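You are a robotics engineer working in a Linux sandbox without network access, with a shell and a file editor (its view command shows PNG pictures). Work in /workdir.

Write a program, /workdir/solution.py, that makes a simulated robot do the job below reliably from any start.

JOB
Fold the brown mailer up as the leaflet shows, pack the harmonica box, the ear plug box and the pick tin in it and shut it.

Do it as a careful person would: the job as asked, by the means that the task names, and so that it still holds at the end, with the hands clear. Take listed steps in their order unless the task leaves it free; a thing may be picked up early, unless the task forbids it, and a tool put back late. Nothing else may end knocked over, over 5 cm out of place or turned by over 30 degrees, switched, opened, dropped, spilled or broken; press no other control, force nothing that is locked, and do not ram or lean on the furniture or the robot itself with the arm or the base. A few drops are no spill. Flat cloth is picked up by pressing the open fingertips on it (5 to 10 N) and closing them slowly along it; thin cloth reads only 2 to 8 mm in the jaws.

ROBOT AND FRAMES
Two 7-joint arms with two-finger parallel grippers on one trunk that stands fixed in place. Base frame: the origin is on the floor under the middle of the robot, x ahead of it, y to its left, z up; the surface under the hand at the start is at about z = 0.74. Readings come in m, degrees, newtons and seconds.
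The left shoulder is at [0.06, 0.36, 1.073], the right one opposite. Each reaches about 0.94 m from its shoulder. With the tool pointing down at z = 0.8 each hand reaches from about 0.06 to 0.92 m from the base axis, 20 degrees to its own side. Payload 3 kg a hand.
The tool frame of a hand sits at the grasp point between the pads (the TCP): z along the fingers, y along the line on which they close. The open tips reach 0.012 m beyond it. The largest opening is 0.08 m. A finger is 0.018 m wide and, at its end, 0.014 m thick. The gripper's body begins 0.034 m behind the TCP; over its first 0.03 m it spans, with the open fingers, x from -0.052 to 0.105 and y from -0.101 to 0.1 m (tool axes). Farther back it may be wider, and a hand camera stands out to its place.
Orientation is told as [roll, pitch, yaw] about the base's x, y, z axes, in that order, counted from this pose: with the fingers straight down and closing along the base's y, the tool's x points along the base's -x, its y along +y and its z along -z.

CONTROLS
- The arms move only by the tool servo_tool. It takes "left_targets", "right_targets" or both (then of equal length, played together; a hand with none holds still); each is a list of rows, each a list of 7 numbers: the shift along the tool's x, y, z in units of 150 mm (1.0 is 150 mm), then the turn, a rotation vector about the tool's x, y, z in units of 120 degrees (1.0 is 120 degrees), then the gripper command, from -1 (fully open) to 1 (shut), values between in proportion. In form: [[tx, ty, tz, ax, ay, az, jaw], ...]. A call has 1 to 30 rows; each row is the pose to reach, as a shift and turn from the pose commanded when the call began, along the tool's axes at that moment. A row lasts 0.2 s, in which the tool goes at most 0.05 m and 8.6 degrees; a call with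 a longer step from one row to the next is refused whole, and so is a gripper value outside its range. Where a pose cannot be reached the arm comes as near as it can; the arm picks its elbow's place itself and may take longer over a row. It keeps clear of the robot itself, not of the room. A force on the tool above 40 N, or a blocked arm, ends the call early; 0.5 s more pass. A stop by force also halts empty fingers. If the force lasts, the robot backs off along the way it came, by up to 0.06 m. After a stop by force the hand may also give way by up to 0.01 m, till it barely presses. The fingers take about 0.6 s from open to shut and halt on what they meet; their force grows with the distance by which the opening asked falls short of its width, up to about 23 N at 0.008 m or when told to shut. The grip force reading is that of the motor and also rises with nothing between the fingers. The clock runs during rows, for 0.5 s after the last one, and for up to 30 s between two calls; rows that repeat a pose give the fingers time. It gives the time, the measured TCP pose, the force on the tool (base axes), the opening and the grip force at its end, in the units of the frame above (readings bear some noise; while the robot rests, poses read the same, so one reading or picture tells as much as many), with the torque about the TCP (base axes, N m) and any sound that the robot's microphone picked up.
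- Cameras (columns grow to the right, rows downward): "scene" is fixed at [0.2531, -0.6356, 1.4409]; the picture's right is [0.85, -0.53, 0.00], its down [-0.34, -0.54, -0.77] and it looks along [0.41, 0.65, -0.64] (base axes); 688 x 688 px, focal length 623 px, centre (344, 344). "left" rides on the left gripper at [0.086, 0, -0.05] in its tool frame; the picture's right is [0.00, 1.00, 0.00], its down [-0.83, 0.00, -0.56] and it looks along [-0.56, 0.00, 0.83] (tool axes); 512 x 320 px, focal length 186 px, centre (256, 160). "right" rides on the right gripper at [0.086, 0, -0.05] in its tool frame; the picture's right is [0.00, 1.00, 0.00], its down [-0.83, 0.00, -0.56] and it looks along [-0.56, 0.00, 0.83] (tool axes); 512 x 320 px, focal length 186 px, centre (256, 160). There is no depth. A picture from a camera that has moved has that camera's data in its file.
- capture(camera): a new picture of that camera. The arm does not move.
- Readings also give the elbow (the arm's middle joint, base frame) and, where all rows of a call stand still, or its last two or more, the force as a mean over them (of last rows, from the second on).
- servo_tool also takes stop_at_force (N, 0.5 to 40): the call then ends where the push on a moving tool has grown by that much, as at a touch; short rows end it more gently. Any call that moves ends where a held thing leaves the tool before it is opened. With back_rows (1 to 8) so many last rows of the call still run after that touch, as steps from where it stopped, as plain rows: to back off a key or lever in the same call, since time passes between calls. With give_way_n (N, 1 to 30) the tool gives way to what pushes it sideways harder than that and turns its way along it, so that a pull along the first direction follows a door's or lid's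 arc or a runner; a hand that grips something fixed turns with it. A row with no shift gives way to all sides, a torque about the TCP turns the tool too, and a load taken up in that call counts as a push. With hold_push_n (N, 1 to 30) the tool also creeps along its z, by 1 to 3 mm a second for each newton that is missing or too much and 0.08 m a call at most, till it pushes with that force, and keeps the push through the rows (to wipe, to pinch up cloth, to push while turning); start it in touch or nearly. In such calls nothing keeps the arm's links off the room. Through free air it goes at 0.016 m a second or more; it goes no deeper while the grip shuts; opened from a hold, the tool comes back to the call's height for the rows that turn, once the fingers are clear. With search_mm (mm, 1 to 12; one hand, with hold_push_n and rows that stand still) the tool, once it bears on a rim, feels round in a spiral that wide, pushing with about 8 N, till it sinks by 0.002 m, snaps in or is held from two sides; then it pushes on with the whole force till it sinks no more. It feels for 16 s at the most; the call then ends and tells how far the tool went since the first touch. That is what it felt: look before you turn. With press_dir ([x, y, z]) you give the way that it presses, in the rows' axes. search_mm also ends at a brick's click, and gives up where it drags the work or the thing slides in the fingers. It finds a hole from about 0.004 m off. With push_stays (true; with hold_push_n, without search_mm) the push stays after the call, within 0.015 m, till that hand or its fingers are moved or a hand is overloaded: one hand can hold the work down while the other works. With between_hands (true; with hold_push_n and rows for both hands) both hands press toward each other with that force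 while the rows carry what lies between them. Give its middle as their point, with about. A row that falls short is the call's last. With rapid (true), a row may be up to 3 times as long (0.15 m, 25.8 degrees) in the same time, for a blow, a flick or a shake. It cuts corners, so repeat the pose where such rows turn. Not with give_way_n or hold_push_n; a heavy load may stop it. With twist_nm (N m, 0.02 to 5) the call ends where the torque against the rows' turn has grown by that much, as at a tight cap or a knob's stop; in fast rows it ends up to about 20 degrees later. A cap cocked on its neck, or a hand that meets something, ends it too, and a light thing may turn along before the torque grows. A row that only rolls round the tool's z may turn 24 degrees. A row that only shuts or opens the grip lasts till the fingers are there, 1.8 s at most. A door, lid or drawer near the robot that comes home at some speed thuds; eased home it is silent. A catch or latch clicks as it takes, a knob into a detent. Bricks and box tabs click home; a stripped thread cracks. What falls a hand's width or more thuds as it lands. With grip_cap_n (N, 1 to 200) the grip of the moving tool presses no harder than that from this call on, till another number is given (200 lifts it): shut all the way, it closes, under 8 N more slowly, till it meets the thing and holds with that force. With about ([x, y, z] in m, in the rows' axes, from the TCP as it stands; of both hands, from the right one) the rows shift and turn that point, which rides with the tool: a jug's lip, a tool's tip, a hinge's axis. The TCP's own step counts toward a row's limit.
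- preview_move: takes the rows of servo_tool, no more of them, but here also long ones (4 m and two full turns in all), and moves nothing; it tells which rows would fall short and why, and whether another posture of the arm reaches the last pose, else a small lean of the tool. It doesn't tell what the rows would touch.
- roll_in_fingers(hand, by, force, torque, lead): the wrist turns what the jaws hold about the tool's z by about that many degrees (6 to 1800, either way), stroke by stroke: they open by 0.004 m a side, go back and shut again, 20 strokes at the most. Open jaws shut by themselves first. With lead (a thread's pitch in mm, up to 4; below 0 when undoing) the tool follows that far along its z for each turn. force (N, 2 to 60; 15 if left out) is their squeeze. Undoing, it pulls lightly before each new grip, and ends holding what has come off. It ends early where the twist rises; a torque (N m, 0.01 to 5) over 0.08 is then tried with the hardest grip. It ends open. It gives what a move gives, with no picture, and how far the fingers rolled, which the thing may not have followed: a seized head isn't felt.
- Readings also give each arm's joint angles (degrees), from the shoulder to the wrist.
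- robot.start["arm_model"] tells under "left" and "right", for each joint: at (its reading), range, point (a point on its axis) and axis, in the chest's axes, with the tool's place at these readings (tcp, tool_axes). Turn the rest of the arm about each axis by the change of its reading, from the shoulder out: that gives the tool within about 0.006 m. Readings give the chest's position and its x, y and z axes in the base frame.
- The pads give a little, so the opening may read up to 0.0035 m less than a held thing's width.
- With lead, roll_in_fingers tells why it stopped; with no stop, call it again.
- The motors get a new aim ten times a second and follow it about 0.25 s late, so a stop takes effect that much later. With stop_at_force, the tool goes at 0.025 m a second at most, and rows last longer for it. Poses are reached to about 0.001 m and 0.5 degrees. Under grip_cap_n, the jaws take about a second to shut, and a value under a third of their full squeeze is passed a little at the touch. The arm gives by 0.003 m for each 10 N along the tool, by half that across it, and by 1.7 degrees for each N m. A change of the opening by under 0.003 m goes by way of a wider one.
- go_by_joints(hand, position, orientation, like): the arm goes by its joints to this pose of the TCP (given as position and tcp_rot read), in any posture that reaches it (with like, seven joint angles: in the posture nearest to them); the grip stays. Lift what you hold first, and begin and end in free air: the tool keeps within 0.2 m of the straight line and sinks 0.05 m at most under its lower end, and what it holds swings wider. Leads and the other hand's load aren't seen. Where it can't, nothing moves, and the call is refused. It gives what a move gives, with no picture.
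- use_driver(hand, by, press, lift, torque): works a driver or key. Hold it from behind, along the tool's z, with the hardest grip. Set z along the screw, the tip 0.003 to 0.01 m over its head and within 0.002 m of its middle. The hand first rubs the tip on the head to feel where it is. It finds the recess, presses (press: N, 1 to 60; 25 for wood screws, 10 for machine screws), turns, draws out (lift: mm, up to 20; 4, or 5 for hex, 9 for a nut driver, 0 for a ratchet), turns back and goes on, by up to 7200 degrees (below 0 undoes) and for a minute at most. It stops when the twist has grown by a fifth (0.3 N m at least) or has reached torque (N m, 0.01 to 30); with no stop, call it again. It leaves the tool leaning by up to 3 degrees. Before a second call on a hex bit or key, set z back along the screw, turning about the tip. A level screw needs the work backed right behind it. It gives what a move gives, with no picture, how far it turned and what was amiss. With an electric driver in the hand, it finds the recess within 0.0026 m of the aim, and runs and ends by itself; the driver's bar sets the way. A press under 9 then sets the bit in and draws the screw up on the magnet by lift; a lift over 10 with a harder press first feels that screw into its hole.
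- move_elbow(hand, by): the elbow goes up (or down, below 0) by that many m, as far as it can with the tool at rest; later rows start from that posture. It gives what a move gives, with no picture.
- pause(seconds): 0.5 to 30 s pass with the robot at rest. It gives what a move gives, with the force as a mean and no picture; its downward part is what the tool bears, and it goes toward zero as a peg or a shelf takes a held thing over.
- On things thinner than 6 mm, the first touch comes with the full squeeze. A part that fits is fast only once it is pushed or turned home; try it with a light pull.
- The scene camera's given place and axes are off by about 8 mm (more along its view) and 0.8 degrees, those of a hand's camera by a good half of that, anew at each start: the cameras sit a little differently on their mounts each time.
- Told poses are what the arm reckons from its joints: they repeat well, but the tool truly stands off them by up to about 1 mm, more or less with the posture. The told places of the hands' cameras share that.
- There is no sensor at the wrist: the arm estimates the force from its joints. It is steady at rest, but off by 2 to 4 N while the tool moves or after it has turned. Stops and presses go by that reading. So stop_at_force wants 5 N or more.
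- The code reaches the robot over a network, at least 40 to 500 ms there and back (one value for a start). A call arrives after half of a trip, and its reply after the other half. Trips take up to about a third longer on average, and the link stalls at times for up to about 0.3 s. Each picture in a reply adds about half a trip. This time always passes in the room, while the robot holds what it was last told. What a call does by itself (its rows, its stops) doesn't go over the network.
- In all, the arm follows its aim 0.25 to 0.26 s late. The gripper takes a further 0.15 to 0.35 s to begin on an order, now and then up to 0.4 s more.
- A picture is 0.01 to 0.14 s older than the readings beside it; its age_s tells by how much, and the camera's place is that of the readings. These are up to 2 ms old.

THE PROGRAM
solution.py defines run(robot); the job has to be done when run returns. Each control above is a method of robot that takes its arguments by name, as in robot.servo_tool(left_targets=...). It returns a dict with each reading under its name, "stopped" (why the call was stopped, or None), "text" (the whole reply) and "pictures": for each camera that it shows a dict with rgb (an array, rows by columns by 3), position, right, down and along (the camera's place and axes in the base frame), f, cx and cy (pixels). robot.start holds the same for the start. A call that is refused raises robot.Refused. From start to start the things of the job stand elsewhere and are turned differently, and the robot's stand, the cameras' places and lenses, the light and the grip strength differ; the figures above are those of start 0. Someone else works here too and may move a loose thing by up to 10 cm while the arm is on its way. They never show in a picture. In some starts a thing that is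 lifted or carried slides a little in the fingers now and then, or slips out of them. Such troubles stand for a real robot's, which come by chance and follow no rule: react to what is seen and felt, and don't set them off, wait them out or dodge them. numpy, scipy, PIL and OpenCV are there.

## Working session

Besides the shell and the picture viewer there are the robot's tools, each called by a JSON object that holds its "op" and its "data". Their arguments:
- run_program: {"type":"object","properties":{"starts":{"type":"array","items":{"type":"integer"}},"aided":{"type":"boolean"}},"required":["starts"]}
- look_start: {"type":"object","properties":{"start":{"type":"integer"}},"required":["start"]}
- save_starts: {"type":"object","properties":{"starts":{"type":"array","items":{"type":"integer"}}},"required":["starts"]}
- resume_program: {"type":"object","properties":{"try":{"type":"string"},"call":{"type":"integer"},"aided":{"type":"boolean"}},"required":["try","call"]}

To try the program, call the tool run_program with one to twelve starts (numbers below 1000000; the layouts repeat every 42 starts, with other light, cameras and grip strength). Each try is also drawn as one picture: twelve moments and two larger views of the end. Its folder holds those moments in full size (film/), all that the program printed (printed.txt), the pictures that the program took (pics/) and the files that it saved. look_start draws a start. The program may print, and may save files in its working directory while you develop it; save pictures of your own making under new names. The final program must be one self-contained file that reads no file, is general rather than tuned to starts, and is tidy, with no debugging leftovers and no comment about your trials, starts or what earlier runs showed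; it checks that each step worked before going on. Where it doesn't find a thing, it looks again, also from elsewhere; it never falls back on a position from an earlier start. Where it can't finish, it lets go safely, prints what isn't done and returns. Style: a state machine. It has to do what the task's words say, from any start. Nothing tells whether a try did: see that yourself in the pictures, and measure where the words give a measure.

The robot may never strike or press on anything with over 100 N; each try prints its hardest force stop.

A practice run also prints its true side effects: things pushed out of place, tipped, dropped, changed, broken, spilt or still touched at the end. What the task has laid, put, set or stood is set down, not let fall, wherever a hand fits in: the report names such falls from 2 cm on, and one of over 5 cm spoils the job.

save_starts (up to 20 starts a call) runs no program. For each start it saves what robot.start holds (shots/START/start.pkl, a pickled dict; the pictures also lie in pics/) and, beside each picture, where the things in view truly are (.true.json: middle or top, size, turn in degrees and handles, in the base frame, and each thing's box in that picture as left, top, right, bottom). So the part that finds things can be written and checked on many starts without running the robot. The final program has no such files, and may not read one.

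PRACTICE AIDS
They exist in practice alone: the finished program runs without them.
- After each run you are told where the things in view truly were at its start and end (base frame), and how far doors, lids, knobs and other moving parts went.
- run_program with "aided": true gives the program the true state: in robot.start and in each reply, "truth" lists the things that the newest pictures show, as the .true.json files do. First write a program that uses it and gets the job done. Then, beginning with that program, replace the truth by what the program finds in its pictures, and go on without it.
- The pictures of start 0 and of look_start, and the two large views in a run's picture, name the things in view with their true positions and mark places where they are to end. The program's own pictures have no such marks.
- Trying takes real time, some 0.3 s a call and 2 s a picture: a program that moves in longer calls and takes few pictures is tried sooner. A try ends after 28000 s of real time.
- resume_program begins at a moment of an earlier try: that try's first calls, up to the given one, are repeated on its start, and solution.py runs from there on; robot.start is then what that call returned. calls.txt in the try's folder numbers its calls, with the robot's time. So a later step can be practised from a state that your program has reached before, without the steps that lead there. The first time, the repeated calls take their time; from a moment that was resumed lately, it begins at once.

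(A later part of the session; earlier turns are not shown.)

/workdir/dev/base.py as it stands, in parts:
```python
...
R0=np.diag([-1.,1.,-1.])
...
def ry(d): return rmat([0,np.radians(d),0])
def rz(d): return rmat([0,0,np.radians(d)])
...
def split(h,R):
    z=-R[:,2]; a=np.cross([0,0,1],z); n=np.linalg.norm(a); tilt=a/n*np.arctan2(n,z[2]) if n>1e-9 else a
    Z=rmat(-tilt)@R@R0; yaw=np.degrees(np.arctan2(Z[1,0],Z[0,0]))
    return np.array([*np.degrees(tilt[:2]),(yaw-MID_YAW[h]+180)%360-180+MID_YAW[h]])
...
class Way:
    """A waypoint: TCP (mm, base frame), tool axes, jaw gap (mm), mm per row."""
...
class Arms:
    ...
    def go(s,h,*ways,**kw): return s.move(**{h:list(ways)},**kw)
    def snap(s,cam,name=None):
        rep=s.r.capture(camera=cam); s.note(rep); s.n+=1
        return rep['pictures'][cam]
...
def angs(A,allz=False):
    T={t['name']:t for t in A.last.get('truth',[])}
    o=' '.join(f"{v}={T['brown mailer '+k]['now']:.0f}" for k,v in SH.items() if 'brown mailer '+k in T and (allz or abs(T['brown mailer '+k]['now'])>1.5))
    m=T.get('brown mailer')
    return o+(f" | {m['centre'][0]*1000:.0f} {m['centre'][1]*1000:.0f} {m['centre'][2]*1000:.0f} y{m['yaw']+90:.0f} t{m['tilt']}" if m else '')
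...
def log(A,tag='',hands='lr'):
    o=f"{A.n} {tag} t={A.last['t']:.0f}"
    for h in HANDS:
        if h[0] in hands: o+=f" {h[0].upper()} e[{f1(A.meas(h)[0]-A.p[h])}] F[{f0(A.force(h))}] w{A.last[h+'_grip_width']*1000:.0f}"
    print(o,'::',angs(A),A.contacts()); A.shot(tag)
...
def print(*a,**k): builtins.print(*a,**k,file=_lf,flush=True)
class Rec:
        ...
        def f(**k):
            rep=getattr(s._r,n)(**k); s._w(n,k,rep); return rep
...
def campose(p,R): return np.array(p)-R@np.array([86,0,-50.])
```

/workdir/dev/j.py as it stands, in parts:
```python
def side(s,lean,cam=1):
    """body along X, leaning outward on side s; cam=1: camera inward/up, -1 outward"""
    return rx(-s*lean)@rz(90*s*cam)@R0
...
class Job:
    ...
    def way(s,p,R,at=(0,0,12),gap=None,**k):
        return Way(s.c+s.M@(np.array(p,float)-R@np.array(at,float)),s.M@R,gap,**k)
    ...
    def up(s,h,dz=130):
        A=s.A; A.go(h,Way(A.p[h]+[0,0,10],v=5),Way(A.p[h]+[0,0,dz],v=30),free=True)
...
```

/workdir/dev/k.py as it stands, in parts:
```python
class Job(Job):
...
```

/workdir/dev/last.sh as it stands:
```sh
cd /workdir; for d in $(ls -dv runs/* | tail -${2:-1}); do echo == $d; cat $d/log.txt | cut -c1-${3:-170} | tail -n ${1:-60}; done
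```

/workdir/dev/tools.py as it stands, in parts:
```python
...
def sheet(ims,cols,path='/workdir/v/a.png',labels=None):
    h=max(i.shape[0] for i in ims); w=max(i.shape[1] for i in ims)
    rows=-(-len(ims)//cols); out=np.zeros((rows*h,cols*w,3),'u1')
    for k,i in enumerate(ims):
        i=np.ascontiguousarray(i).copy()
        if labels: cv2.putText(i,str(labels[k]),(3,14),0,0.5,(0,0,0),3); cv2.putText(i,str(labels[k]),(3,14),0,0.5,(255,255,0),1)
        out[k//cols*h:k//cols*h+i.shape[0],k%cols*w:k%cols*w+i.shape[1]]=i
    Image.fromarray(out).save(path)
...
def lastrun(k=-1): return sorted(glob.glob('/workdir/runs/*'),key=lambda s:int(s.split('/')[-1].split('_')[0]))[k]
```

```bash
cd /workdir && dev/last.sh 60
```

```text
== runs/030_start7
FW=-0 BW=-0 LID=-0 LFE=-0 LBE=0 RFE=-0 LO=-0 LT=0 LI=0 RO=-0 LW=0 | 610 136 741 y-1 t0
6 hold t=12 L e[0.5 0.1 9.7] F[-8 -4 28] w80 ::  | 610 136 741 y-1 t0 
NOTE 8 ['stopped in row 13 (left hand):  40 N ']
9 touch t=22 R e[-2.9 -0.1 -0.1] F[-5 -3 1] w0 ::  | 613 136 741 y0 t0 
10 a13.75 t=24 R e[-2.5 -0.1 -2.0] F[-4 -4 -4] w0 :: FW=12 | 613 136 741 y0 t0 
11 a27.5 t=26 R e[-2.3 -0.2 -1.5] F[-5 -2 -0] w0 :: FW=25 | 614 136 741 y0 t0 
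12 a55 t=28 R e[-1.7 -0.2 0.4] F[-5 -5 2] w0 :: FW=52 | 614 136 741 y0 t0 
NOTE 13 ['right hand OOR: row 7 (row 7: the arm would meet the other arm; short by 0.004 m and 0.0 degrees)']
17 hold t=40 L e[0.8 -0.6 6.6] F[-7 -5 19] w60 :: FW=22 | 613 136 741 y0 t0 
RESYNC right 0.4 -0.1 -4.7 2 -2 1
19 lift2 t=46 R e[-0.8 0.3 -0.2] F[-0 -2 -1] w0 :: FW=65 | 616 136 742 y1 t0 
20 over t=51 R e[-0.4 0.9 1.8] F[2 0 4] w0 :: FW=132 | 619 136 741 y2 t0 
22 rel t=56 R e[-0.1 -0.1 -0.1] F[2 -2 0] w0 :: FW=67 | 618 136 741 y2 t0 
26 hold t=68 R e[-0.3 0.0 8.0] F[-4 -5 17] w55 :: FW=67 | 617 136 742 y2 t0 
28 ear90 t=76 L e[-0.2 1.3 0.8] F[-5 3 7] w0 :: FW=78 LFE=65 | 641 130 742 y-6 t0 
29 ear135 t=78 L e[1.9 11.7 1.2] F[-5 24 12] w0 :: FW=72 LFE=88 | 636 118 742 y-4 t0 
30 rel t=81 L e[-0.1 -0.5 0.1] F[-2 1 2] w0 :: FW=71 LFE=45 | 641 120 742 y-6 t0 
32 touch t=91 L e[0.6 3.1 0.6] F[0 4 3] w26 :: FW=70 LFE=45 | 641 121 742 y-6 t0 
33 a11.25 t=93 L e[0.7 2.8 0.6] F[-2 3 5] w26 :: FW=70 LFE=45 LT=5 LI=6 | 641 120 742 y-6 t0 
34 a22.5 t=95 L e[0.6 2.9 0.8] F[-2 3 4] w26 :: FW=69 LFE=45 LT=10 LI=11 | 641 120 742 y-6 t0 
35 a45 t=97 L e[0.9 2.2 2.2] F[1 0 6] w26 :: FW=69 LFE=45 LT=15 LI=29 | 641 120 742 y-6 t0 
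FW=69 LFE=45 LI=8 | 641 120 742 y-6 t0
38 lift t=110 L e[0.3 0.1 -0.4] F[-2 -1 3] w79 :: FW=68 LFE=45 LT=11 LI=70 | 641 120 742 y-6 t0 
39 up t=115 L e[0.3 -0.2 -0.4] F[-3 -1 4] w79 :: FW=57 LFE=84 RFE=2 LO=80 LT=10 LI=86 | 641 121 743 y-6 t1 
40 over t=117 L e[-0.3 -0.5 -0.0] F[-4 -3 5] w80 :: FW=57 LFE=82 LO=78 LT=10 LI=115 | 641 121 742 y-6 t0 
41 down t=121 L e[0.0 1.7 0.3] F[-1 -1 7] w32 :: FW=56 LFE=90 LO=90 LT=6 LI=142 | 641 122 741 y-6 t0 
NOTE 42 ['stopped in row 2 (left hand): the held thing left the tool; the commanded pose is now the measured one']
43 g26 t=124 L e[-0.2 -0.2 0.0] F[-0 -0 5] w27 :: FW=56 LFE=90 RFE=2 LO=90 LT=15 LI=139 | 641 121 742 y-6 t0 
44 g20 t=125 L e[-0.1 0.1 0.1] F[-0 -1 4] w21 :: FW=56 LFE=90 RFE=2 LO=90 LT=27 LI=134 | 641 121 742 y-7 t0 
45 g16 t=127 L e[-0.1 -0.2 0.1] F[-1 -1 5] w18 :: FW=56 LFE=90 RFE=2 LO=90 LT=35 LI=131 | 641 121 741 y-6 t0 
46 g13 t=128 L e[-0.3 -0.4 0.2] F[-0 -0 4] w15 :: FW=56 LFE=90 RFE=2 LO=90 LT=41 LI=129 | 641 121 742 y-6 t0 
47 g10 t=129 L e[-0.3 -0.7 0.1] F[-0 -0 4] w12 :: FW=56 LFE=90 RFE=2 LO=90 LT=47 LI=127 | 641 121 742 y-6 t0 
48 pinch t=131 L e[0.4 0.8 -0.2] F[-0 2 3] w8 :: FW=56 LFE=90 RFE=2 LO=90 LT=56 LI=123 | 641 120 742 y-7 t0 
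49 open t=134 L e[-0.2 -0.6 -0.2] F[-1 -2 2] w30 :: FW=56 LFE=88 LO=88 LT=42 LI=118 | 641 123 741 y-7 t0 
50 up t=135 L e[-0.0 0.0 0.2] F[-0 -2 3] w30 :: FW=56 LFE=58 LO=45 LT=26 LI=80 | 642 126 742 y-7 t0 
```

```bash
cd /workdir && tail -7 runs/030_start7/calls.txt | cut -c1-150; cat > dev/e16.py <<'E'
def run(robot,shot=None):
    J=Job(robot); A=J.A; s=J; h='left'; sd=1; x=0
    def G(y,z,g,**k): return s.way((x,sd*y,z),R0,at=(0,sd*g/2,12),gap=g,**k)
    log(A,'start','l')
    for z in (33,31,29,27,25,23): A.go(h,G(89.7,z,10,rows=2)); log(A,f'z{z}',h[0])
    A.go(h,Way(gap=0,rows=2)); log(A,'pinch',h[0])
    A.go(h,Way(gap=30,rows=3)); log(A,'open',h[0]); s.up(h); log(A,'up',h[0])
    Rd=rz(-90)@ry(0)@R0
    A.go('left',Way(campose(J.c+J.M@[0,0,160],Rd),Rd),free=True); A.snap('left'); print(angs(A,True))
E
cat dev/base.py dev/j.py dev/k.py dev/e16.py > solution.py
```

```text
46 128.0 s servo_tool
47 129.4 s servo_tool
48 131.3 s servo_tool
49 133.6 s servo_tool
50 135.4 s servo_tool
51 135.6 s capture
52 135.7 s capture
```

{"op": "resume_program", "data": {"try": "030_start7", "call": 47, "aided": true}}

```text
start 7: the program ran to its end; ended at 145 s after 11 calls; force stops 1, the hardest at 40 N; side effects: mailer right side is still touched; picture: runs/031_start7/film.png
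truly, at the start (base frame, m): brown mailer middle [0.61, 0.136, 0.741], turned -91.0 degrees; harmonica box middle [0.559, -0.185, 0.751], turned -11.0 degrees; brown mailer inside top [0.614, 0.136, 0.743], turned -91.0 degrees; ear plug box middle [0.47, -0.102, 0.749], turned 80.0 degrees; pick tin middle [0.672, -0.17, 0.748], turned -82.0 degrees; brown mailer left front ear middle [0.527, 0.243, 0.741], turned to -0.0 degrees (shut 90.0, open 0.0); folded blue baby shirt middle [0.595, -0.345, 0.77], turned -89.0 degrees; brown mailer left outer wall middle [0.612, 0.261, 0.741], turned to -0.0 degrees (shut 90.0, open 0.0); brown mailer front wall middle [0.525, 0.137, 0.741], turned to -0.0 degrees (shut 90.0, open 0.0); brown mailer left wall top middle [0.612, 0.301, 0.741], turned to 0.0 degrees (shut 90.0, open 0.0); folded grey baby shirt middle [0.603, -0.342, 0.75], turned -91.0 degrees; mailer leaflet middle [0.825, -0.285, 0.873], turned -89.0 degrees; brown mailer left inner wall middle [0.612, 0.34, 0.741], turned to 0.0 degrees (shut 90.0, open 0.0); brown mailer left back ear middle [0.695, 0.242, 0.741], turned to 0.0 degrees (shut 90.0, open 0.0); brown mailer back wall middle [0.696, 0.135, 0.741], turned to -0.0 degrees (shut 90.0, open 0.0); brown mailer right inner wall middle [0.609, -0.068, 0.741], turned to 0.0 degrees (shut 90.0, open 0.0)
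truly, at the end (base frame, m): brown mailer middle [0.642, 0.127, 0.741], turned -97.0 degrees; harmonica box middle [0.559, -0.185, 0.751], turned -11.0 degrees; brown mailer inside top [0.646, 0.127, 0.743], turned -97.0 degrees; ear plug box middle [0.47, -0.102, 0.749], turned 80.0 degrees; pick tin middle [0.672, -0.17, 0.748], turned -82.0 degrees; brown mailer right outer wall middle [0.627, 0.003, 0.741], turned to -0.0 degrees (shut 90.0, open 0.0); brown mailer right wall top middle [0.623, -0.036, 0.742], turned to 0.7 degrees (shut 90.0, open 0.0); brown mailer right inner wall middle [0.618, -0.075, 0.742], turned to 0.5 degrees (shut 90.0, open 0.0); brown mailer right front ear middle [0.562, 0.03, 0.771], turned to 1.3 degrees (shut 90.0, open 0.0); brown mailer right back ear middle [0.713, 0.011, 0.742], turned to 1.3 degrees (shut 90.0, open 0.0); brown mailer front wall middle [0.574, 0.135, 0.772], turned to 56.3 degrees (shut 90.0, open 0.0); brown mailer back wall middle [0.727, 0.117, 0.741], turned to -0.0 degrees (shut 90.0, open 0.0); brown mailer right lid wing middle [0.797, 0.004, 0.742], turned to 1.4 degrees (shut 90.0, open 0.0); brown mailer left inner wall middle [0.655, 0.235, 0.813], turned to 79.7 degrees (shut 90.0, open 0.0); brown mailer left front ear middle [0.601, 0.229, 0.781], turned to 57.8 degrees (shut 90.0, open 0.0); brown mailer lid middle [0.811, 0.107, 0.742], turned to 0.1 degrees (shut 90.0, open 0.0)
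truly, parts that move: brown mailer left front ear turns from 90 (shut) to 0 (open) degrees: -0 at the start, -0 to 90.4 on the way, 57.8 at the end; brown mailer left outer wall turns from 90 (shut) to 0 (open) degrees: -0 at the start, -0.6 to 90.5 on the way, 45.2 at the end; brown mailer front wall turns from 90 (shut) to 0 (open) degrees: -0 at the start, -0 to 132 on the way, 56.3 at the end; brown mailer left wall top turns from 90 (shut) to 0 (open) degrees: 0 at the start, -1.5 to 63.3 on the way, 33 at the end; brown mailer left inner wall turns from 90 (shut) to 0 (open) degrees: 0 at the start, 0 to 142.3 on the way, 79.7 at the end; brown mailer left back ear turns from 90 (shut) to 0 (open) degrees: 0 at the start, 0 to 0.2 on the way, 0.2 at the end; brown mailer back wall turns from 90 (shut) to 0 (open) degrees: -0 at the start, -0 to 0.4 on the way, -0 at the end; brown mailer right inner wall turns from 90 (shut) to 0 (open) degrees: 0 at the start, 0 to 0.5 on the way, 0.5 at the end
```

```bash
cd /workdir && dev/last.sh 60; ls $(ls -dv runs/* | tail -1)/pics
```

```text
== runs/031_start7
0 start t=129 L e[0.0 0.0 0.0] F[-0 -0 4] w12 :: FW=56 LFE=90 RFE=2 LO=90 LT=47 LI=127 | 641 121 742 y-6 t0 
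1 z33 t=130 L e[0.4 -0.3 1.5] F[-1 -2 7] w11 :: FW=56 LFE=90 RFE=2 LO=90 LT=51 LI=124 | 642 121 741 y-7 t0 
2 z31 t=131 L e[0.9 -0.0 2.3] F[-3 1 9] w11 :: FW=56 LFE=90 RFE=2 LO=90 LT=54 LI=123 | 642 121 741 y-7 t0 
3 z29 t=132 L e[1.1 -0.0 4.1] F[-5 -0 12] w10 :: FW=56 LFE=90 RFE=2 LO=90 LT=55 LI=122 | 642 121 742 y-7 t0 
4 z27 t=133 L e[1.2 -0.0 6.0] F[-4 0 14] w10 :: FW=56 LFE=90 RFE=2 LO=90 LT=56 LI=121 | 642 121 742 y-7 t0 
5 z25 t=134 L e[1.3 0.1 7.9] F[-6 1 18] w10 :: FW=56 LFE=90 LO=90 LT=57 LI=121 | 642 121 742 y-7 t0 
6 z23 t=135 L e[1.6 0.1 9.6] F[-7 1 22] w11 :: FW=56 LFE=89 LO=90 LT=60 LI=118 | 642 121 742 y-7 t0 
7 pinch t=137 L e[1.9 0.5 9.5] F[-7 3 22] w9 :: FW=56 LFE=90 LO=90 LT=63 LI=116 | 642 121 742 y-7 t0 
8 open t=139 L e[1.8 0.3 10.4] F[-2 -1 5] w30 :: FW=56 LFE=88 LO=88 LT=52 LI=112 | 642 122 741 y-7 t0 
9 up t=141 L e[-0.1 -0.0 0.0] F[-0 -2 3] w30 :: FW=56 LFE=58 LO=45 LT=33 LI=80 | 642 127 742 y-7 t0 
FW=56 BW=-0 LID=0 LFE=58 RFE=1 RBE=1 LI=80 RO=-0 RT=1 RI=0 RW=1 | 642 127 742 y-7 t0
077_left.json
077_left.png
```

```bash
cd /workdir && tail -5 runs/031_start7/calls.txt | cut -c1-150; cat > dev/e16.py <<'E'
def run(robot,shot=None):
    J=Job(robot); A=J.A; s=J; h='left'; sd=1; x=0
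    def G(y,z,g,**k): return s.way((x,sd*y,z),R0,at=(0,sd*g/2,12),gap=g,**k)
    log(A,'start','l')
    A.go(h,G(89.7,31,10,rows=2)); s.up('right',40)
    R=side(-1,30,1)
    A.go('right',s.way((0,-160,150),side(-1,0,-1)),s.way((0,-160,150),side(-1,0,1),gap=80),s.way((0,-60,15),R,v=20),free=True); A.snap('right'); log(A,'a')
    for z,g in ((27,14),(23,14),(23,11),(23,8),(23,0),(20,0),(18,0)):
        A.go(h,G(89.7 if g>8 else 89.7-(9-g)/2,z,g,rows=3)); log(A,f'z{z} g{g}',h[0]); A.snap('right')
        print([(k,A.T['brown mailer '+k]['now'],A.T['brown mailer '+k]['pivot'][2]) for k in ('left outer wall','left wall top','left inner wall')])
E
cat dev/base.py dev/j.py dev/k.py dev/e16.py > solution.py
cat > dev/pics.py <<'E'
import sys; sys.path.insert(0,'/workdir/dev')
from tools import *
# pics.py [pattern] [cols] [x0,y0,x1,y1,scale] [run]
a=sys.argv[1:]+[None]*4
fs=sorted(glob.glob((('/workdir/runs/'+a[3]) if a[3] else lastrun())+'/pics/*'+(a[0] or '')+'*.png')); ims=[np.array(Image.open(f).convert('RGB')) for f in fs]
if a[2] and a[2]!='-':
    x0,y0,x1,y1,k=eval(a[2]); ims=[cv2.resize(i[y0:y1,x0:x1],None,fx=k,fy=k,interpolation=cv2.INTER_CUBIC) for i in ims]
sheet(ims,int(a[1] or 3),labels=[f.split('/')[-1][:-4] for f in fs])
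E
```

```text
54 136.9 s servo_tool
55 139.0 s servo_tool
56 140.7 s servo_tool
57 145.2 s servo_tool
58 145.2 s capture
```

{"op": "resume_program", "data": {"try": "030_start7", "call": 47, "aided": true}}

```text
start 7: the program ran to its end; ended at 153 s after 19 calls; force stops 0; side effects: mailer left side is still touched; mailer left inner is still touched; mailer right front ear is still touched; mailer left roll is still touched; picture: runs/032_start7/film.png
truly, at the start (base frame, m): brown mailer middle [0.61, 0.136, 0.741], turned -91.0 degrees; harmonica box middle [0.559, -0.185, 0.751], turned -11.0 degrees; brown mailer inside top [0.614, 0.136, 0.743], turned -91.0 degrees; ear plug box middle [0.47, -0.102, 0.749], turned 80.0 degrees; pick tin middle [0.672, -0.17, 0.748], turned -82.0 degrees; brown mailer left front ear middle [0.527, 0.243, 0.741], turned to -0.0 degrees (shut 90.0, open 0.0); folded blue baby shirt middle [0.595, -0.345, 0.77], turned -89.0 degrees; brown mailer left outer wall middle [0.612, 0.261, 0.741], turned to -0.0 degrees (shut 90.0, open 0.0); brown mailer front wall middle [0.525, 0.137, 0.741], turned to -0.0 degrees (shut 90.0, open 0.0); brown mailer left wall top middle [0.612, 0.301, 0.741], turned to 0.0 degrees (shut 90.0, open 0.0); folded grey baby shirt middle [0.603, -0.342, 0.75], turned -91.0 degrees; mailer leaflet middle [0.825, -0.285, 0.873], turned -89.0 degrees; brown mailer left inner wall middle [0.612, 0.34, 0.741], turned to 0.0 degrees (shut 90.0, open 0.0); brown mailer left back ear middle [0.695, 0.242, 0.741], turned to 0.0 degrees (shut 90.0, open 0.0); brown mailer back wall middle [0.696, 0.135, 0.741], turned to -0.0 degrees (shut 90.0, open 0.0); brown mailer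 right inner wall middle [0.609, -0.068, 0.741], turned to 0.0 degrees (shut 90.0, open 0.0)
truly, at the end (base frame, m): brown mailer middle [0.646, 0.125, 0.741], turned -96.0 degrees; harmonica box middle [0.559, -0.185, 0.751], turned -11.0 degrees; brown mailer inside top [0.65, 0.125, 0.743], turned -96.0 degrees; ear plug box middle [0.47, -0.102, 0.749], turned 80.0 degrees; brown mailer left inner wall middle [0.655, 0.207, 0.782], turned to 119.4 degrees (shut 90.0, open 0.0); brown mailer left outer wall middle [0.656, 0.213, 0.778], turned to 90.0 degrees (shut 90.0, open 0.0); brown mailer left wall top middle [0.655, 0.21, 0.816], turned to 60.3 degrees (shut 90.0, open 0.0); brown mailer left front ear middle [0.598, 0.216, 0.782], turned to 89.5 degrees (shut 90.0, open 0.0); brown mailer right outer wall middle [0.633, 0.001, 0.742], turned to 0.1 degrees (shut 90.0, open 0.0); brown mailer right front ear middle [0.561, 0.027, 0.766], turned to -2.9 degrees (shut 90.0, open 0.0); brown mailer right wall top middle [0.629, -0.039, 0.742], turned to 0.6 degrees (shut 90.0, open 0.0); brown mailer right back ear middle [0.719, 0.011, 0.742], turned to 1.0 degrees (shut 90.0, open 0.0); brown mailer left back ear middle [0.741, 0.222, 0.742], turned to 1.2 degrees (shut 90.0, open 0.0); brown mailer front wall middle [0.573, 0.133, 0.767], turned to 46.0 degrees (shut 90.0, open 0.0); brown mailer back wall middle [0.731, 0.116, 0.742], turned to 0.0 degrees (shut 90.0, open 0.0); brown mailer right inner wall middle [0.625, -0.077, 0.742], turned to -0.2 degrees (shut 90.0, open 0.0)
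truly, parts that move: brown mailer left front ear turns from 90 (shut) to 0 (open) degrees: -0 at the start, -0 to 92.8 on the way, 89.5 at the end; brown mailer left outer wall turns from 90 (shut) to 0 (open) degrees: -0 at the start, -0 to 92 on the way, 90 at the end; brown mailer front wall turns from 90 (shut) to 0 (open) degrees: -0 at the start, -0 to 56.4 on the way, 46 at the end; brown mailer left wall top turns from 90 (shut) to 0 (open) degrees: 0 at the start, 0 to 60.3 on the way, 60.3 at the end; brown mailer left inner wall turns from 90 (shut) to 0 (open) degrees: 0 at the start, 0 to 126.6 on the way, 119.4 at the end; brown mailer left back ear turns from 90 (shut) to 0 (open) degrees: 0 at the start, 0 to 1.2 on the way, 1.2 at the end; brown mailer back wall turns from 90 (shut) to 0 (open) degrees: -0 at the start, -0.5 to -0 on the way, 0 at the end; brown mailer right inner wall turns from 90 (shut) to 0 (open) degrees: 0 at the start, -0.2 to 0 on the way, -0.2 at the end
```

```bash
cd /workdir && dev/last.sh 60; python3 dev/pics.py right 3
```

```text
== runs/032_start7
0 start t=129 L e[0.0 0.0 0.0] F[-0 -0 4] w12 :: FW=56 LFE=90 RFE=2 LO=90 LT=47 LI=127 | 641 121 742 y-6 t0 
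NOTE 3 ['stopped in row 17 (left hand): the held thing left the tool; the commanded pose is now the measured one']
RESYNC right 0.9 -4.4 6.4 -10 -12 16
5 a t=142 L e[3.0 5.3 3.2] F[2 8 3] w11 R e[0.0 0.0 0.0] F[-10 -12 16] w80 :: FW=55 LFE=93 RFE=-8 LO=92 LT=57 LI=119 | 647 128 743 y-6 t1 
6 z27 g14 t=144 L e[3.7 6.0 6.2] F[1 10 10] w15 :: FW=50 LFE=92 RFE=-6 LO=91 LT=54 LI=117 | 647 128 741 y-5 t0 
[('left outer wall', 91.3, 0.741), ('left wall top', 53.8, 0.814), ('left inner wall', 117.3, 0.818)]
8 z23 g14 t=145 L e[3.8 5.8 10.0] F[-3 11 18] w16 :: FW=49 LFE=92 RFE=-6 LO=91 LT=56 LI=115 | 647 128 741 y-5 t0 
[('left outer wall', 91.3, 0.741), ('left wall top', 56.1, 0.814), ('left inner wall', 114.6, 0.818)]
10 z23 g11 t=147 L e[3.9 6.3 9.9] F[-5 11 19] w13 :: FW=46 LFE=90 RFE=-4 LO=90 LT=58 LI=117 | 647 128 741 y-5 t0 
[('left outer wall', 90.4, 0.741), ('left wall top', 58.0, 0.814), ('left inner wall', 116.6, 0.818)]
12 z23 g8 t=148 L e[4.0 4.8 9.8] F[-2 9 18] w10 :: FW=46 LFE=89 RFE=-3 LO=89 LT=60 LI=119 | 646 125 741 y-6 t0 
[('left outer wall', 89.4, 0.741), ('left wall top', 60.1, 0.814), ('left inner wall', 118.7, 0.818)]
14 z23 g0 t=150 L e[3.9 4.6 9.7] F[-2 9 18] w9 :: FW=46 LFE=90 RFE=-3 LO=90 LT=60 LI=119 | 646 125 741 y-6 t0 
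[('left outer wall', 90.0, 0.741), ('left wall top', 60.3, 0.814), ('left inner wall', 119.4, 0.818)]
16 z20 g0 t=151 L e[3.9 4.5 12.7] F[-4 9 24] w9 :: FW=46 LFE=90 RFE=-3 LO=90 LT=60 LI=119 | 646 125 741 y-6 t0 
[('left outer wall', 90.0, 0.741), ('left wall top', 60.3, 0.814), ('left inner wall', 119.4, 0.818)]
18 z18 g0 t=152 L e[4.0 4.5 14.7] F[-5 9 28] w9 :: FW=46 LFE=90 RFE=-3 LO=90 LT=60 LI=119 | 646 125 741 y-6 t0 
[('left outer wall', 90.0, 0.741), ('left wall top', 60.3, 0.814), ('left inner wall', 119.4, 0.818)]
```

View /workdir/v/a.png

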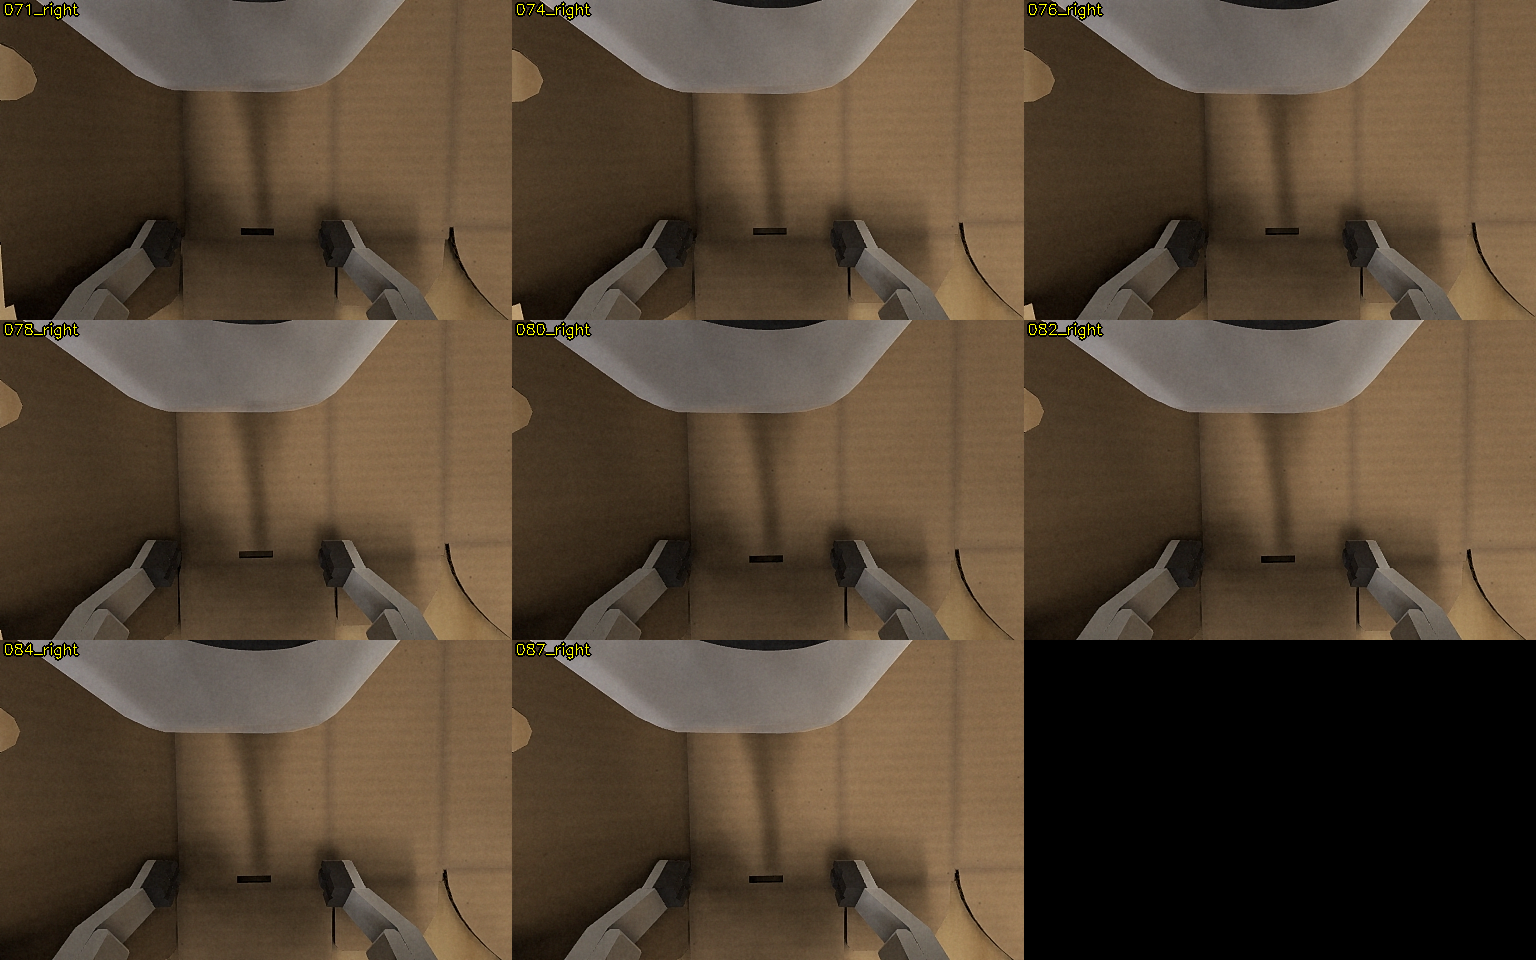

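```bash
cd /workdir; ls; ls dev runs | head -100; cat dev/base.py
```

```text
dev
pics
runs
shots
solution.py
start0
tmp
v
dev:
base.py
e1.py
e10.py
e11.py
e12.py
e13.py
e14.py
e15.py
e16.py
e2.py
e3.py
e4.py
e5.py
e6.py
e7.py
e8.py
e9.py
j.py
k.py
last.sh
lay.py
ls.py
pics.py
sim.py
tools.py

runs:
003_start1
004_start7
005_start7
006_start7
007_start7
008_start7
009_start7
010_start30
011_start30
012_start7
013_start7
014_start7
015_start7
016_start7
017_start7
018_start7
019_start7
020_start7
021_start7
022_start7
023_start7
024_start1
024_start7
025_start7
026_start7
027_start7
028_start1
029_start7
030_start7
031_start7
032_start7
import numpy as np, pickle, re
from scipy.spatial.transform import Rotation as Rot
np.set_printoptions(precision=4,suppress=True,linewidth=200)
R0=np.diag([-1.,1.,-1.])
HANDS=('left','right')
def rot_of(rpy): return Rot.from_euler('xyz',rpy,degrees=True).as_matrix()@R0
def rpy_of(R): return Rot.from_matrix(R@R0.T).as_euler('xyz',degrees=True)
def rvec(R): return Rot.from_matrix(R).as_rotvec()
def rmat(v): return Rot.from_rotvec(v).as_matrix()
def rx(d): return rmat([np.radians(d),0,0])
def ry(d): return rmat([0,np.radians(d),0])
def rz(d): return rmat([0,0,np.radians(d)])
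def sind(a): return np.sin(np.radians(a))
def cosd(a): return np.cos(np.radians(a))
MID_YAW={'left':-65.,'right':80.}
def split(h,R):
    z=-R[:,2]; a=np.cross([0,0,1],z); n=np.linalg.norm(a); tilt=a/n*np.arctan2(n,z[2]) if n>1e-9 else a
    Z=rmat(-tilt)@R@R0; yaw=np.degrees(np.arctan2(Z[1,0],Z[0,0]))
    return np.array([*np.degrees(tilt[:2]),(yaw-MID_YAW[h]+180)%360-180+MID_YAW[h]])
def join(o): return rmat(np.radians([o[0],o[1],0]))@rz(o[2])@R0
def turn(h,Ra,Rb):
    oa,ob=split(h,Ra),split(h,Rb); Rs=[join(oa+(ob-oa)*u) for u in np.linspace(0,1,5)]
    return 4*max(np.degrees(np.linalg.norm(rvec(a.T@b))) for a,b in zip(Rs,Rs[1:]))
class Way:
    """A waypoint: TCP (mm, base frame), tool axes, jaw gap (mm), mm per row."""
    def __init__(s,p=None,R=None,gap=None,v=40.,w=8.,rows=1):
        s.p=None if p is None else np.array(p,float); s.R=R; s.gap=gap; s.v=v; s.w=w; s.rows=rows
class Arms:
    def __init__(s,robot):
        s.r=robot; s.last=dict(robot.start); s.p={}; s.R={}; s.gap={}; s.cov={}; s.T={}; s.n=0; s.con={}; s.shot=lambda tag:None
        for h in HANDS:
            s.sync(h); s.gap[h]=float(np.clip(s.last[h+'_grip_width']*1000,0,80))
        s.note(robot.start)
    def note(s,rep):
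        s.last.update(rep)
        for x in rep.get('contacts','').replace(' box','').replace(' plug','').replace(' tin','').split():
            k,f=x.split(':'); s.con[k]=max(s.con.get(k,0),float(f))
        for t in (rep.get('truth') or []): s.T[t['name']]=t
    def contacts(s): o=' '.join(f'{k}:{f:.0f}' for k,f in s.con.items()); s.con={}; return o
    def meas(s,h): return np.array(s.last[h+'_position'])*1000,rot_of(s.last[h+'_tcp_rot'])
    def force(s,h): return np.array(s.last[h+'_wrist_force'])
    NOISE=np.diag([.55**2]*3+[np.radians(.15)**2]*3)
    def sync(s,h): s.p[h],s.R[h]=s.meas(h); s.cov[h]=2*s.NOISE
    def track(s,h,p,R,free):
        F=np.eye(6); F[:3,3:]=np.cross(np.eye(3),s.p[h]-p)
        s.cov[h]=F@s.cov[h]@F.T+s.NOISE*0.003; s.p[h],s.R[h]=p,R
        pm,Rm=s.meas(h); e=np.r_[pm-p,rvec(Rm@R.T)]
        if free and np.linalg.norm(e[:3])>2.5: print('RESYNC',h,f1(e[:3]),f0(s.force(h))); s.sync(h)
        elif free:
            K=s.cov[h]@np.linalg.inv(s.cov[h]+s.NOISE); d=K@e
            s.p[h]=p+d[:3]; s.R[h]=rmat(d[3:])@R; s.cov[h]=(np.eye(6)-K)@s.cov[h]
    def rows(s,P):
        rows={h:[] for h in P}; cur={h:(s.p[h],s.R[h],s.gap[h]) for h in P}
        for i in range(max(len(x) for x in P.values())):
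            nxt={}; k=1
            for h,x in P.items():
                w=x[i] if i<len(x) and x[i] is not None else Way()
                nxt[h]=tuple(c if n is None else n for c,n in zip(cur[h],(w.p,w.R,w.gap)))
                k=max(k,w.rows,int(np.ceil(max(np.linalg.norm(nxt[h][0]-cur[h][0])/w.v,turn(h,cur[h][1],nxt[h][1])/w.w)-1e-6)))
            for h in P:
                (p0,Ra,g0),(p1,Rb,g1)=cur[h],nxt[h]; oa,ob=split(h,Ra),split(h,Rb)
                rows[h]+=[(p0+(p1-p0)*j/k,join(oa+(ob-oa)*j/k),g1) for j in range(1,k+1)]
            cur=nxt
        return rows
    def move(s,left=None,right=None,free=False,jolts=3,**kw):
        P={h:x for h,x in zip(HANDS,(left,right)) if x}
        rows=s.rows(P)
        while any(rows.values()):
            args={h+'_targets':[[*map(float,s.R[h].T@(p-s.p[h])/150),*map(float,np.degrees(rvec(s.R[h].T@R))/120),float(1-g/40)] for p,R,g in x[:30]] for h,x in rows.items()}
            rep=s.r.servo_tool(**args,**kw); s.note(rep); s.n+=1
            extra=[l for l in rep['text'].split('\n') if not l.startswith(('t:','left_','right_','chest','left joints','right joints','stops so far'))]
            if extra: print('NOTE',s.n,[e.replace('out of reach, approached as far as the arm can','OOR').replace('the force on the tool passed its limit at','').split('(the read')[0][:110] for e in extra])
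            if 'out of reach' in rep['text']:
                if max(map(float,re.findall(r'short by ([\d.]+) m',rep['text'])))>.004: raise SystemExit
            if not rep['stopped']:
                for h,x in rows.items():
                    p,R,s.gap[h]=x[:30][-1]; s.track(h,p,R,free)
                rows={h:x[30:] for h,x in rows.items()}; continue
            jolts-=1
            if jolts<0: print('BLOCKED'); raise SystemExit
            k=max(0,int(re.search(r'row (\d+)',rep['stopped'])[1])-2)
            rest={h:rows[h][k:] if h in rows else [(s.p[h],s.R[h],s.gap[h])] for h in HANDS}
            for h in (HANDS if 'force' in rep['stopped'] else rows): s.sync(h)
            act=[h for h in HANDS if h in rows or np.linalg.norm(rest[h][0][0]-s.p[h])>1.5]
            back=s.rows({h:[Way(*rest[h][0],v=1.2,w=1)] for h in act}); n=max(map(len,rest.values()))
            rows={h:back[h]+(rest[h]+rest[h][-1:]*n)[1:n] for h in act}
        return rep
    def go(s,h,*ways,**kw): return s.move(**{h:list(ways)},**kw)
    def snap(s,cam,name=None):
        rep=s.r.capture(camera=cam); s.note(rep); s.n+=1
        return rep['pictures'][cam]
    def pause(s,t): s.note(s.r.pause(seconds=t)); s.n+=1
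SH={'front wall':'FW','back wall':'BW','lid':'LID','tuck flap':'TF','left front ear':'LFE','left back ear':'LBE','right front ear':'RFE','right back ear':'RBE','left outer wall':'LO','left wall top':'LT','left inner wall':'LI','right outer wall':'RO','right wall top':'RT','right inner wall':'RI','left lid wing':'LW','right lid wing':'RW'}
def angs(A,allz=False):
    T={t['name']:t for t in A.last.get('truth',[])}
    o=' '.join(f"{v}={T['brown mailer '+k]['now']:.0f}" for k,v in SH.items() if 'brown mailer '+k in T and (allz or abs(T['brown mailer '+k]['now'])>1.5))
    m=T.get('brown mailer')
    return o+(f" | {m['centre'][0]*1000:.0f} {m['centre'][1]*1000:.0f} {m['centre'][2]*1000:.0f} y{m['yaw']+90:.0f} t{m['tilt']}" if m else '')
def frame(A):
    c=np.array(A.T['brown mailer']['centre'])*1000; c[2]=740
    return c,rz(A.T['brown mailer']['yaw']+90)
def f1(v): return ' '.join(f'{x:.1f}' for x in v)
def f0(v): return ' '.join(f'{x:.0f}' for x in v)
def log(A,tag='',hands='lr'):
    o=f"{A.n} {tag} t={A.last['t']:.0f}"
    for h in HANDS:
        if h[0] in hands: o+=f" {h[0].upper()} e[{f1(A.meas(h)[0]-A.p[h])}] F[{f0(A.force(h))}] w{A.last[h+'_grip_width']*1000:.0f}"
    print(o,'::',angs(A),A.contacts()); A.shot(tag)
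import builtins
_lf=open('log.txt','w')
def print(*a,**k): builtins.print(*a,**k,file=_lf,flush=True)
class Rec:
    def __init__(s,r): s._r=r; s.start=r.start; s.Refused=r.Refused; s._f=open('rec.pkl','wb'); s._w('start',{},r.start)
    def _w(s,n,k,rep): pickle.dump((n,k,{a:b for a,b in rep.items() if a!='pictures'}),s._f); s._f.flush()
    def __getattr__(s,n):
        def f(**k):
            rep=getattr(s._r,n)(**k); s._w(n,k,rep); return rep
        return f
def campose(p,R): return np.array(p)-R@np.array([86,0,-50.])
```

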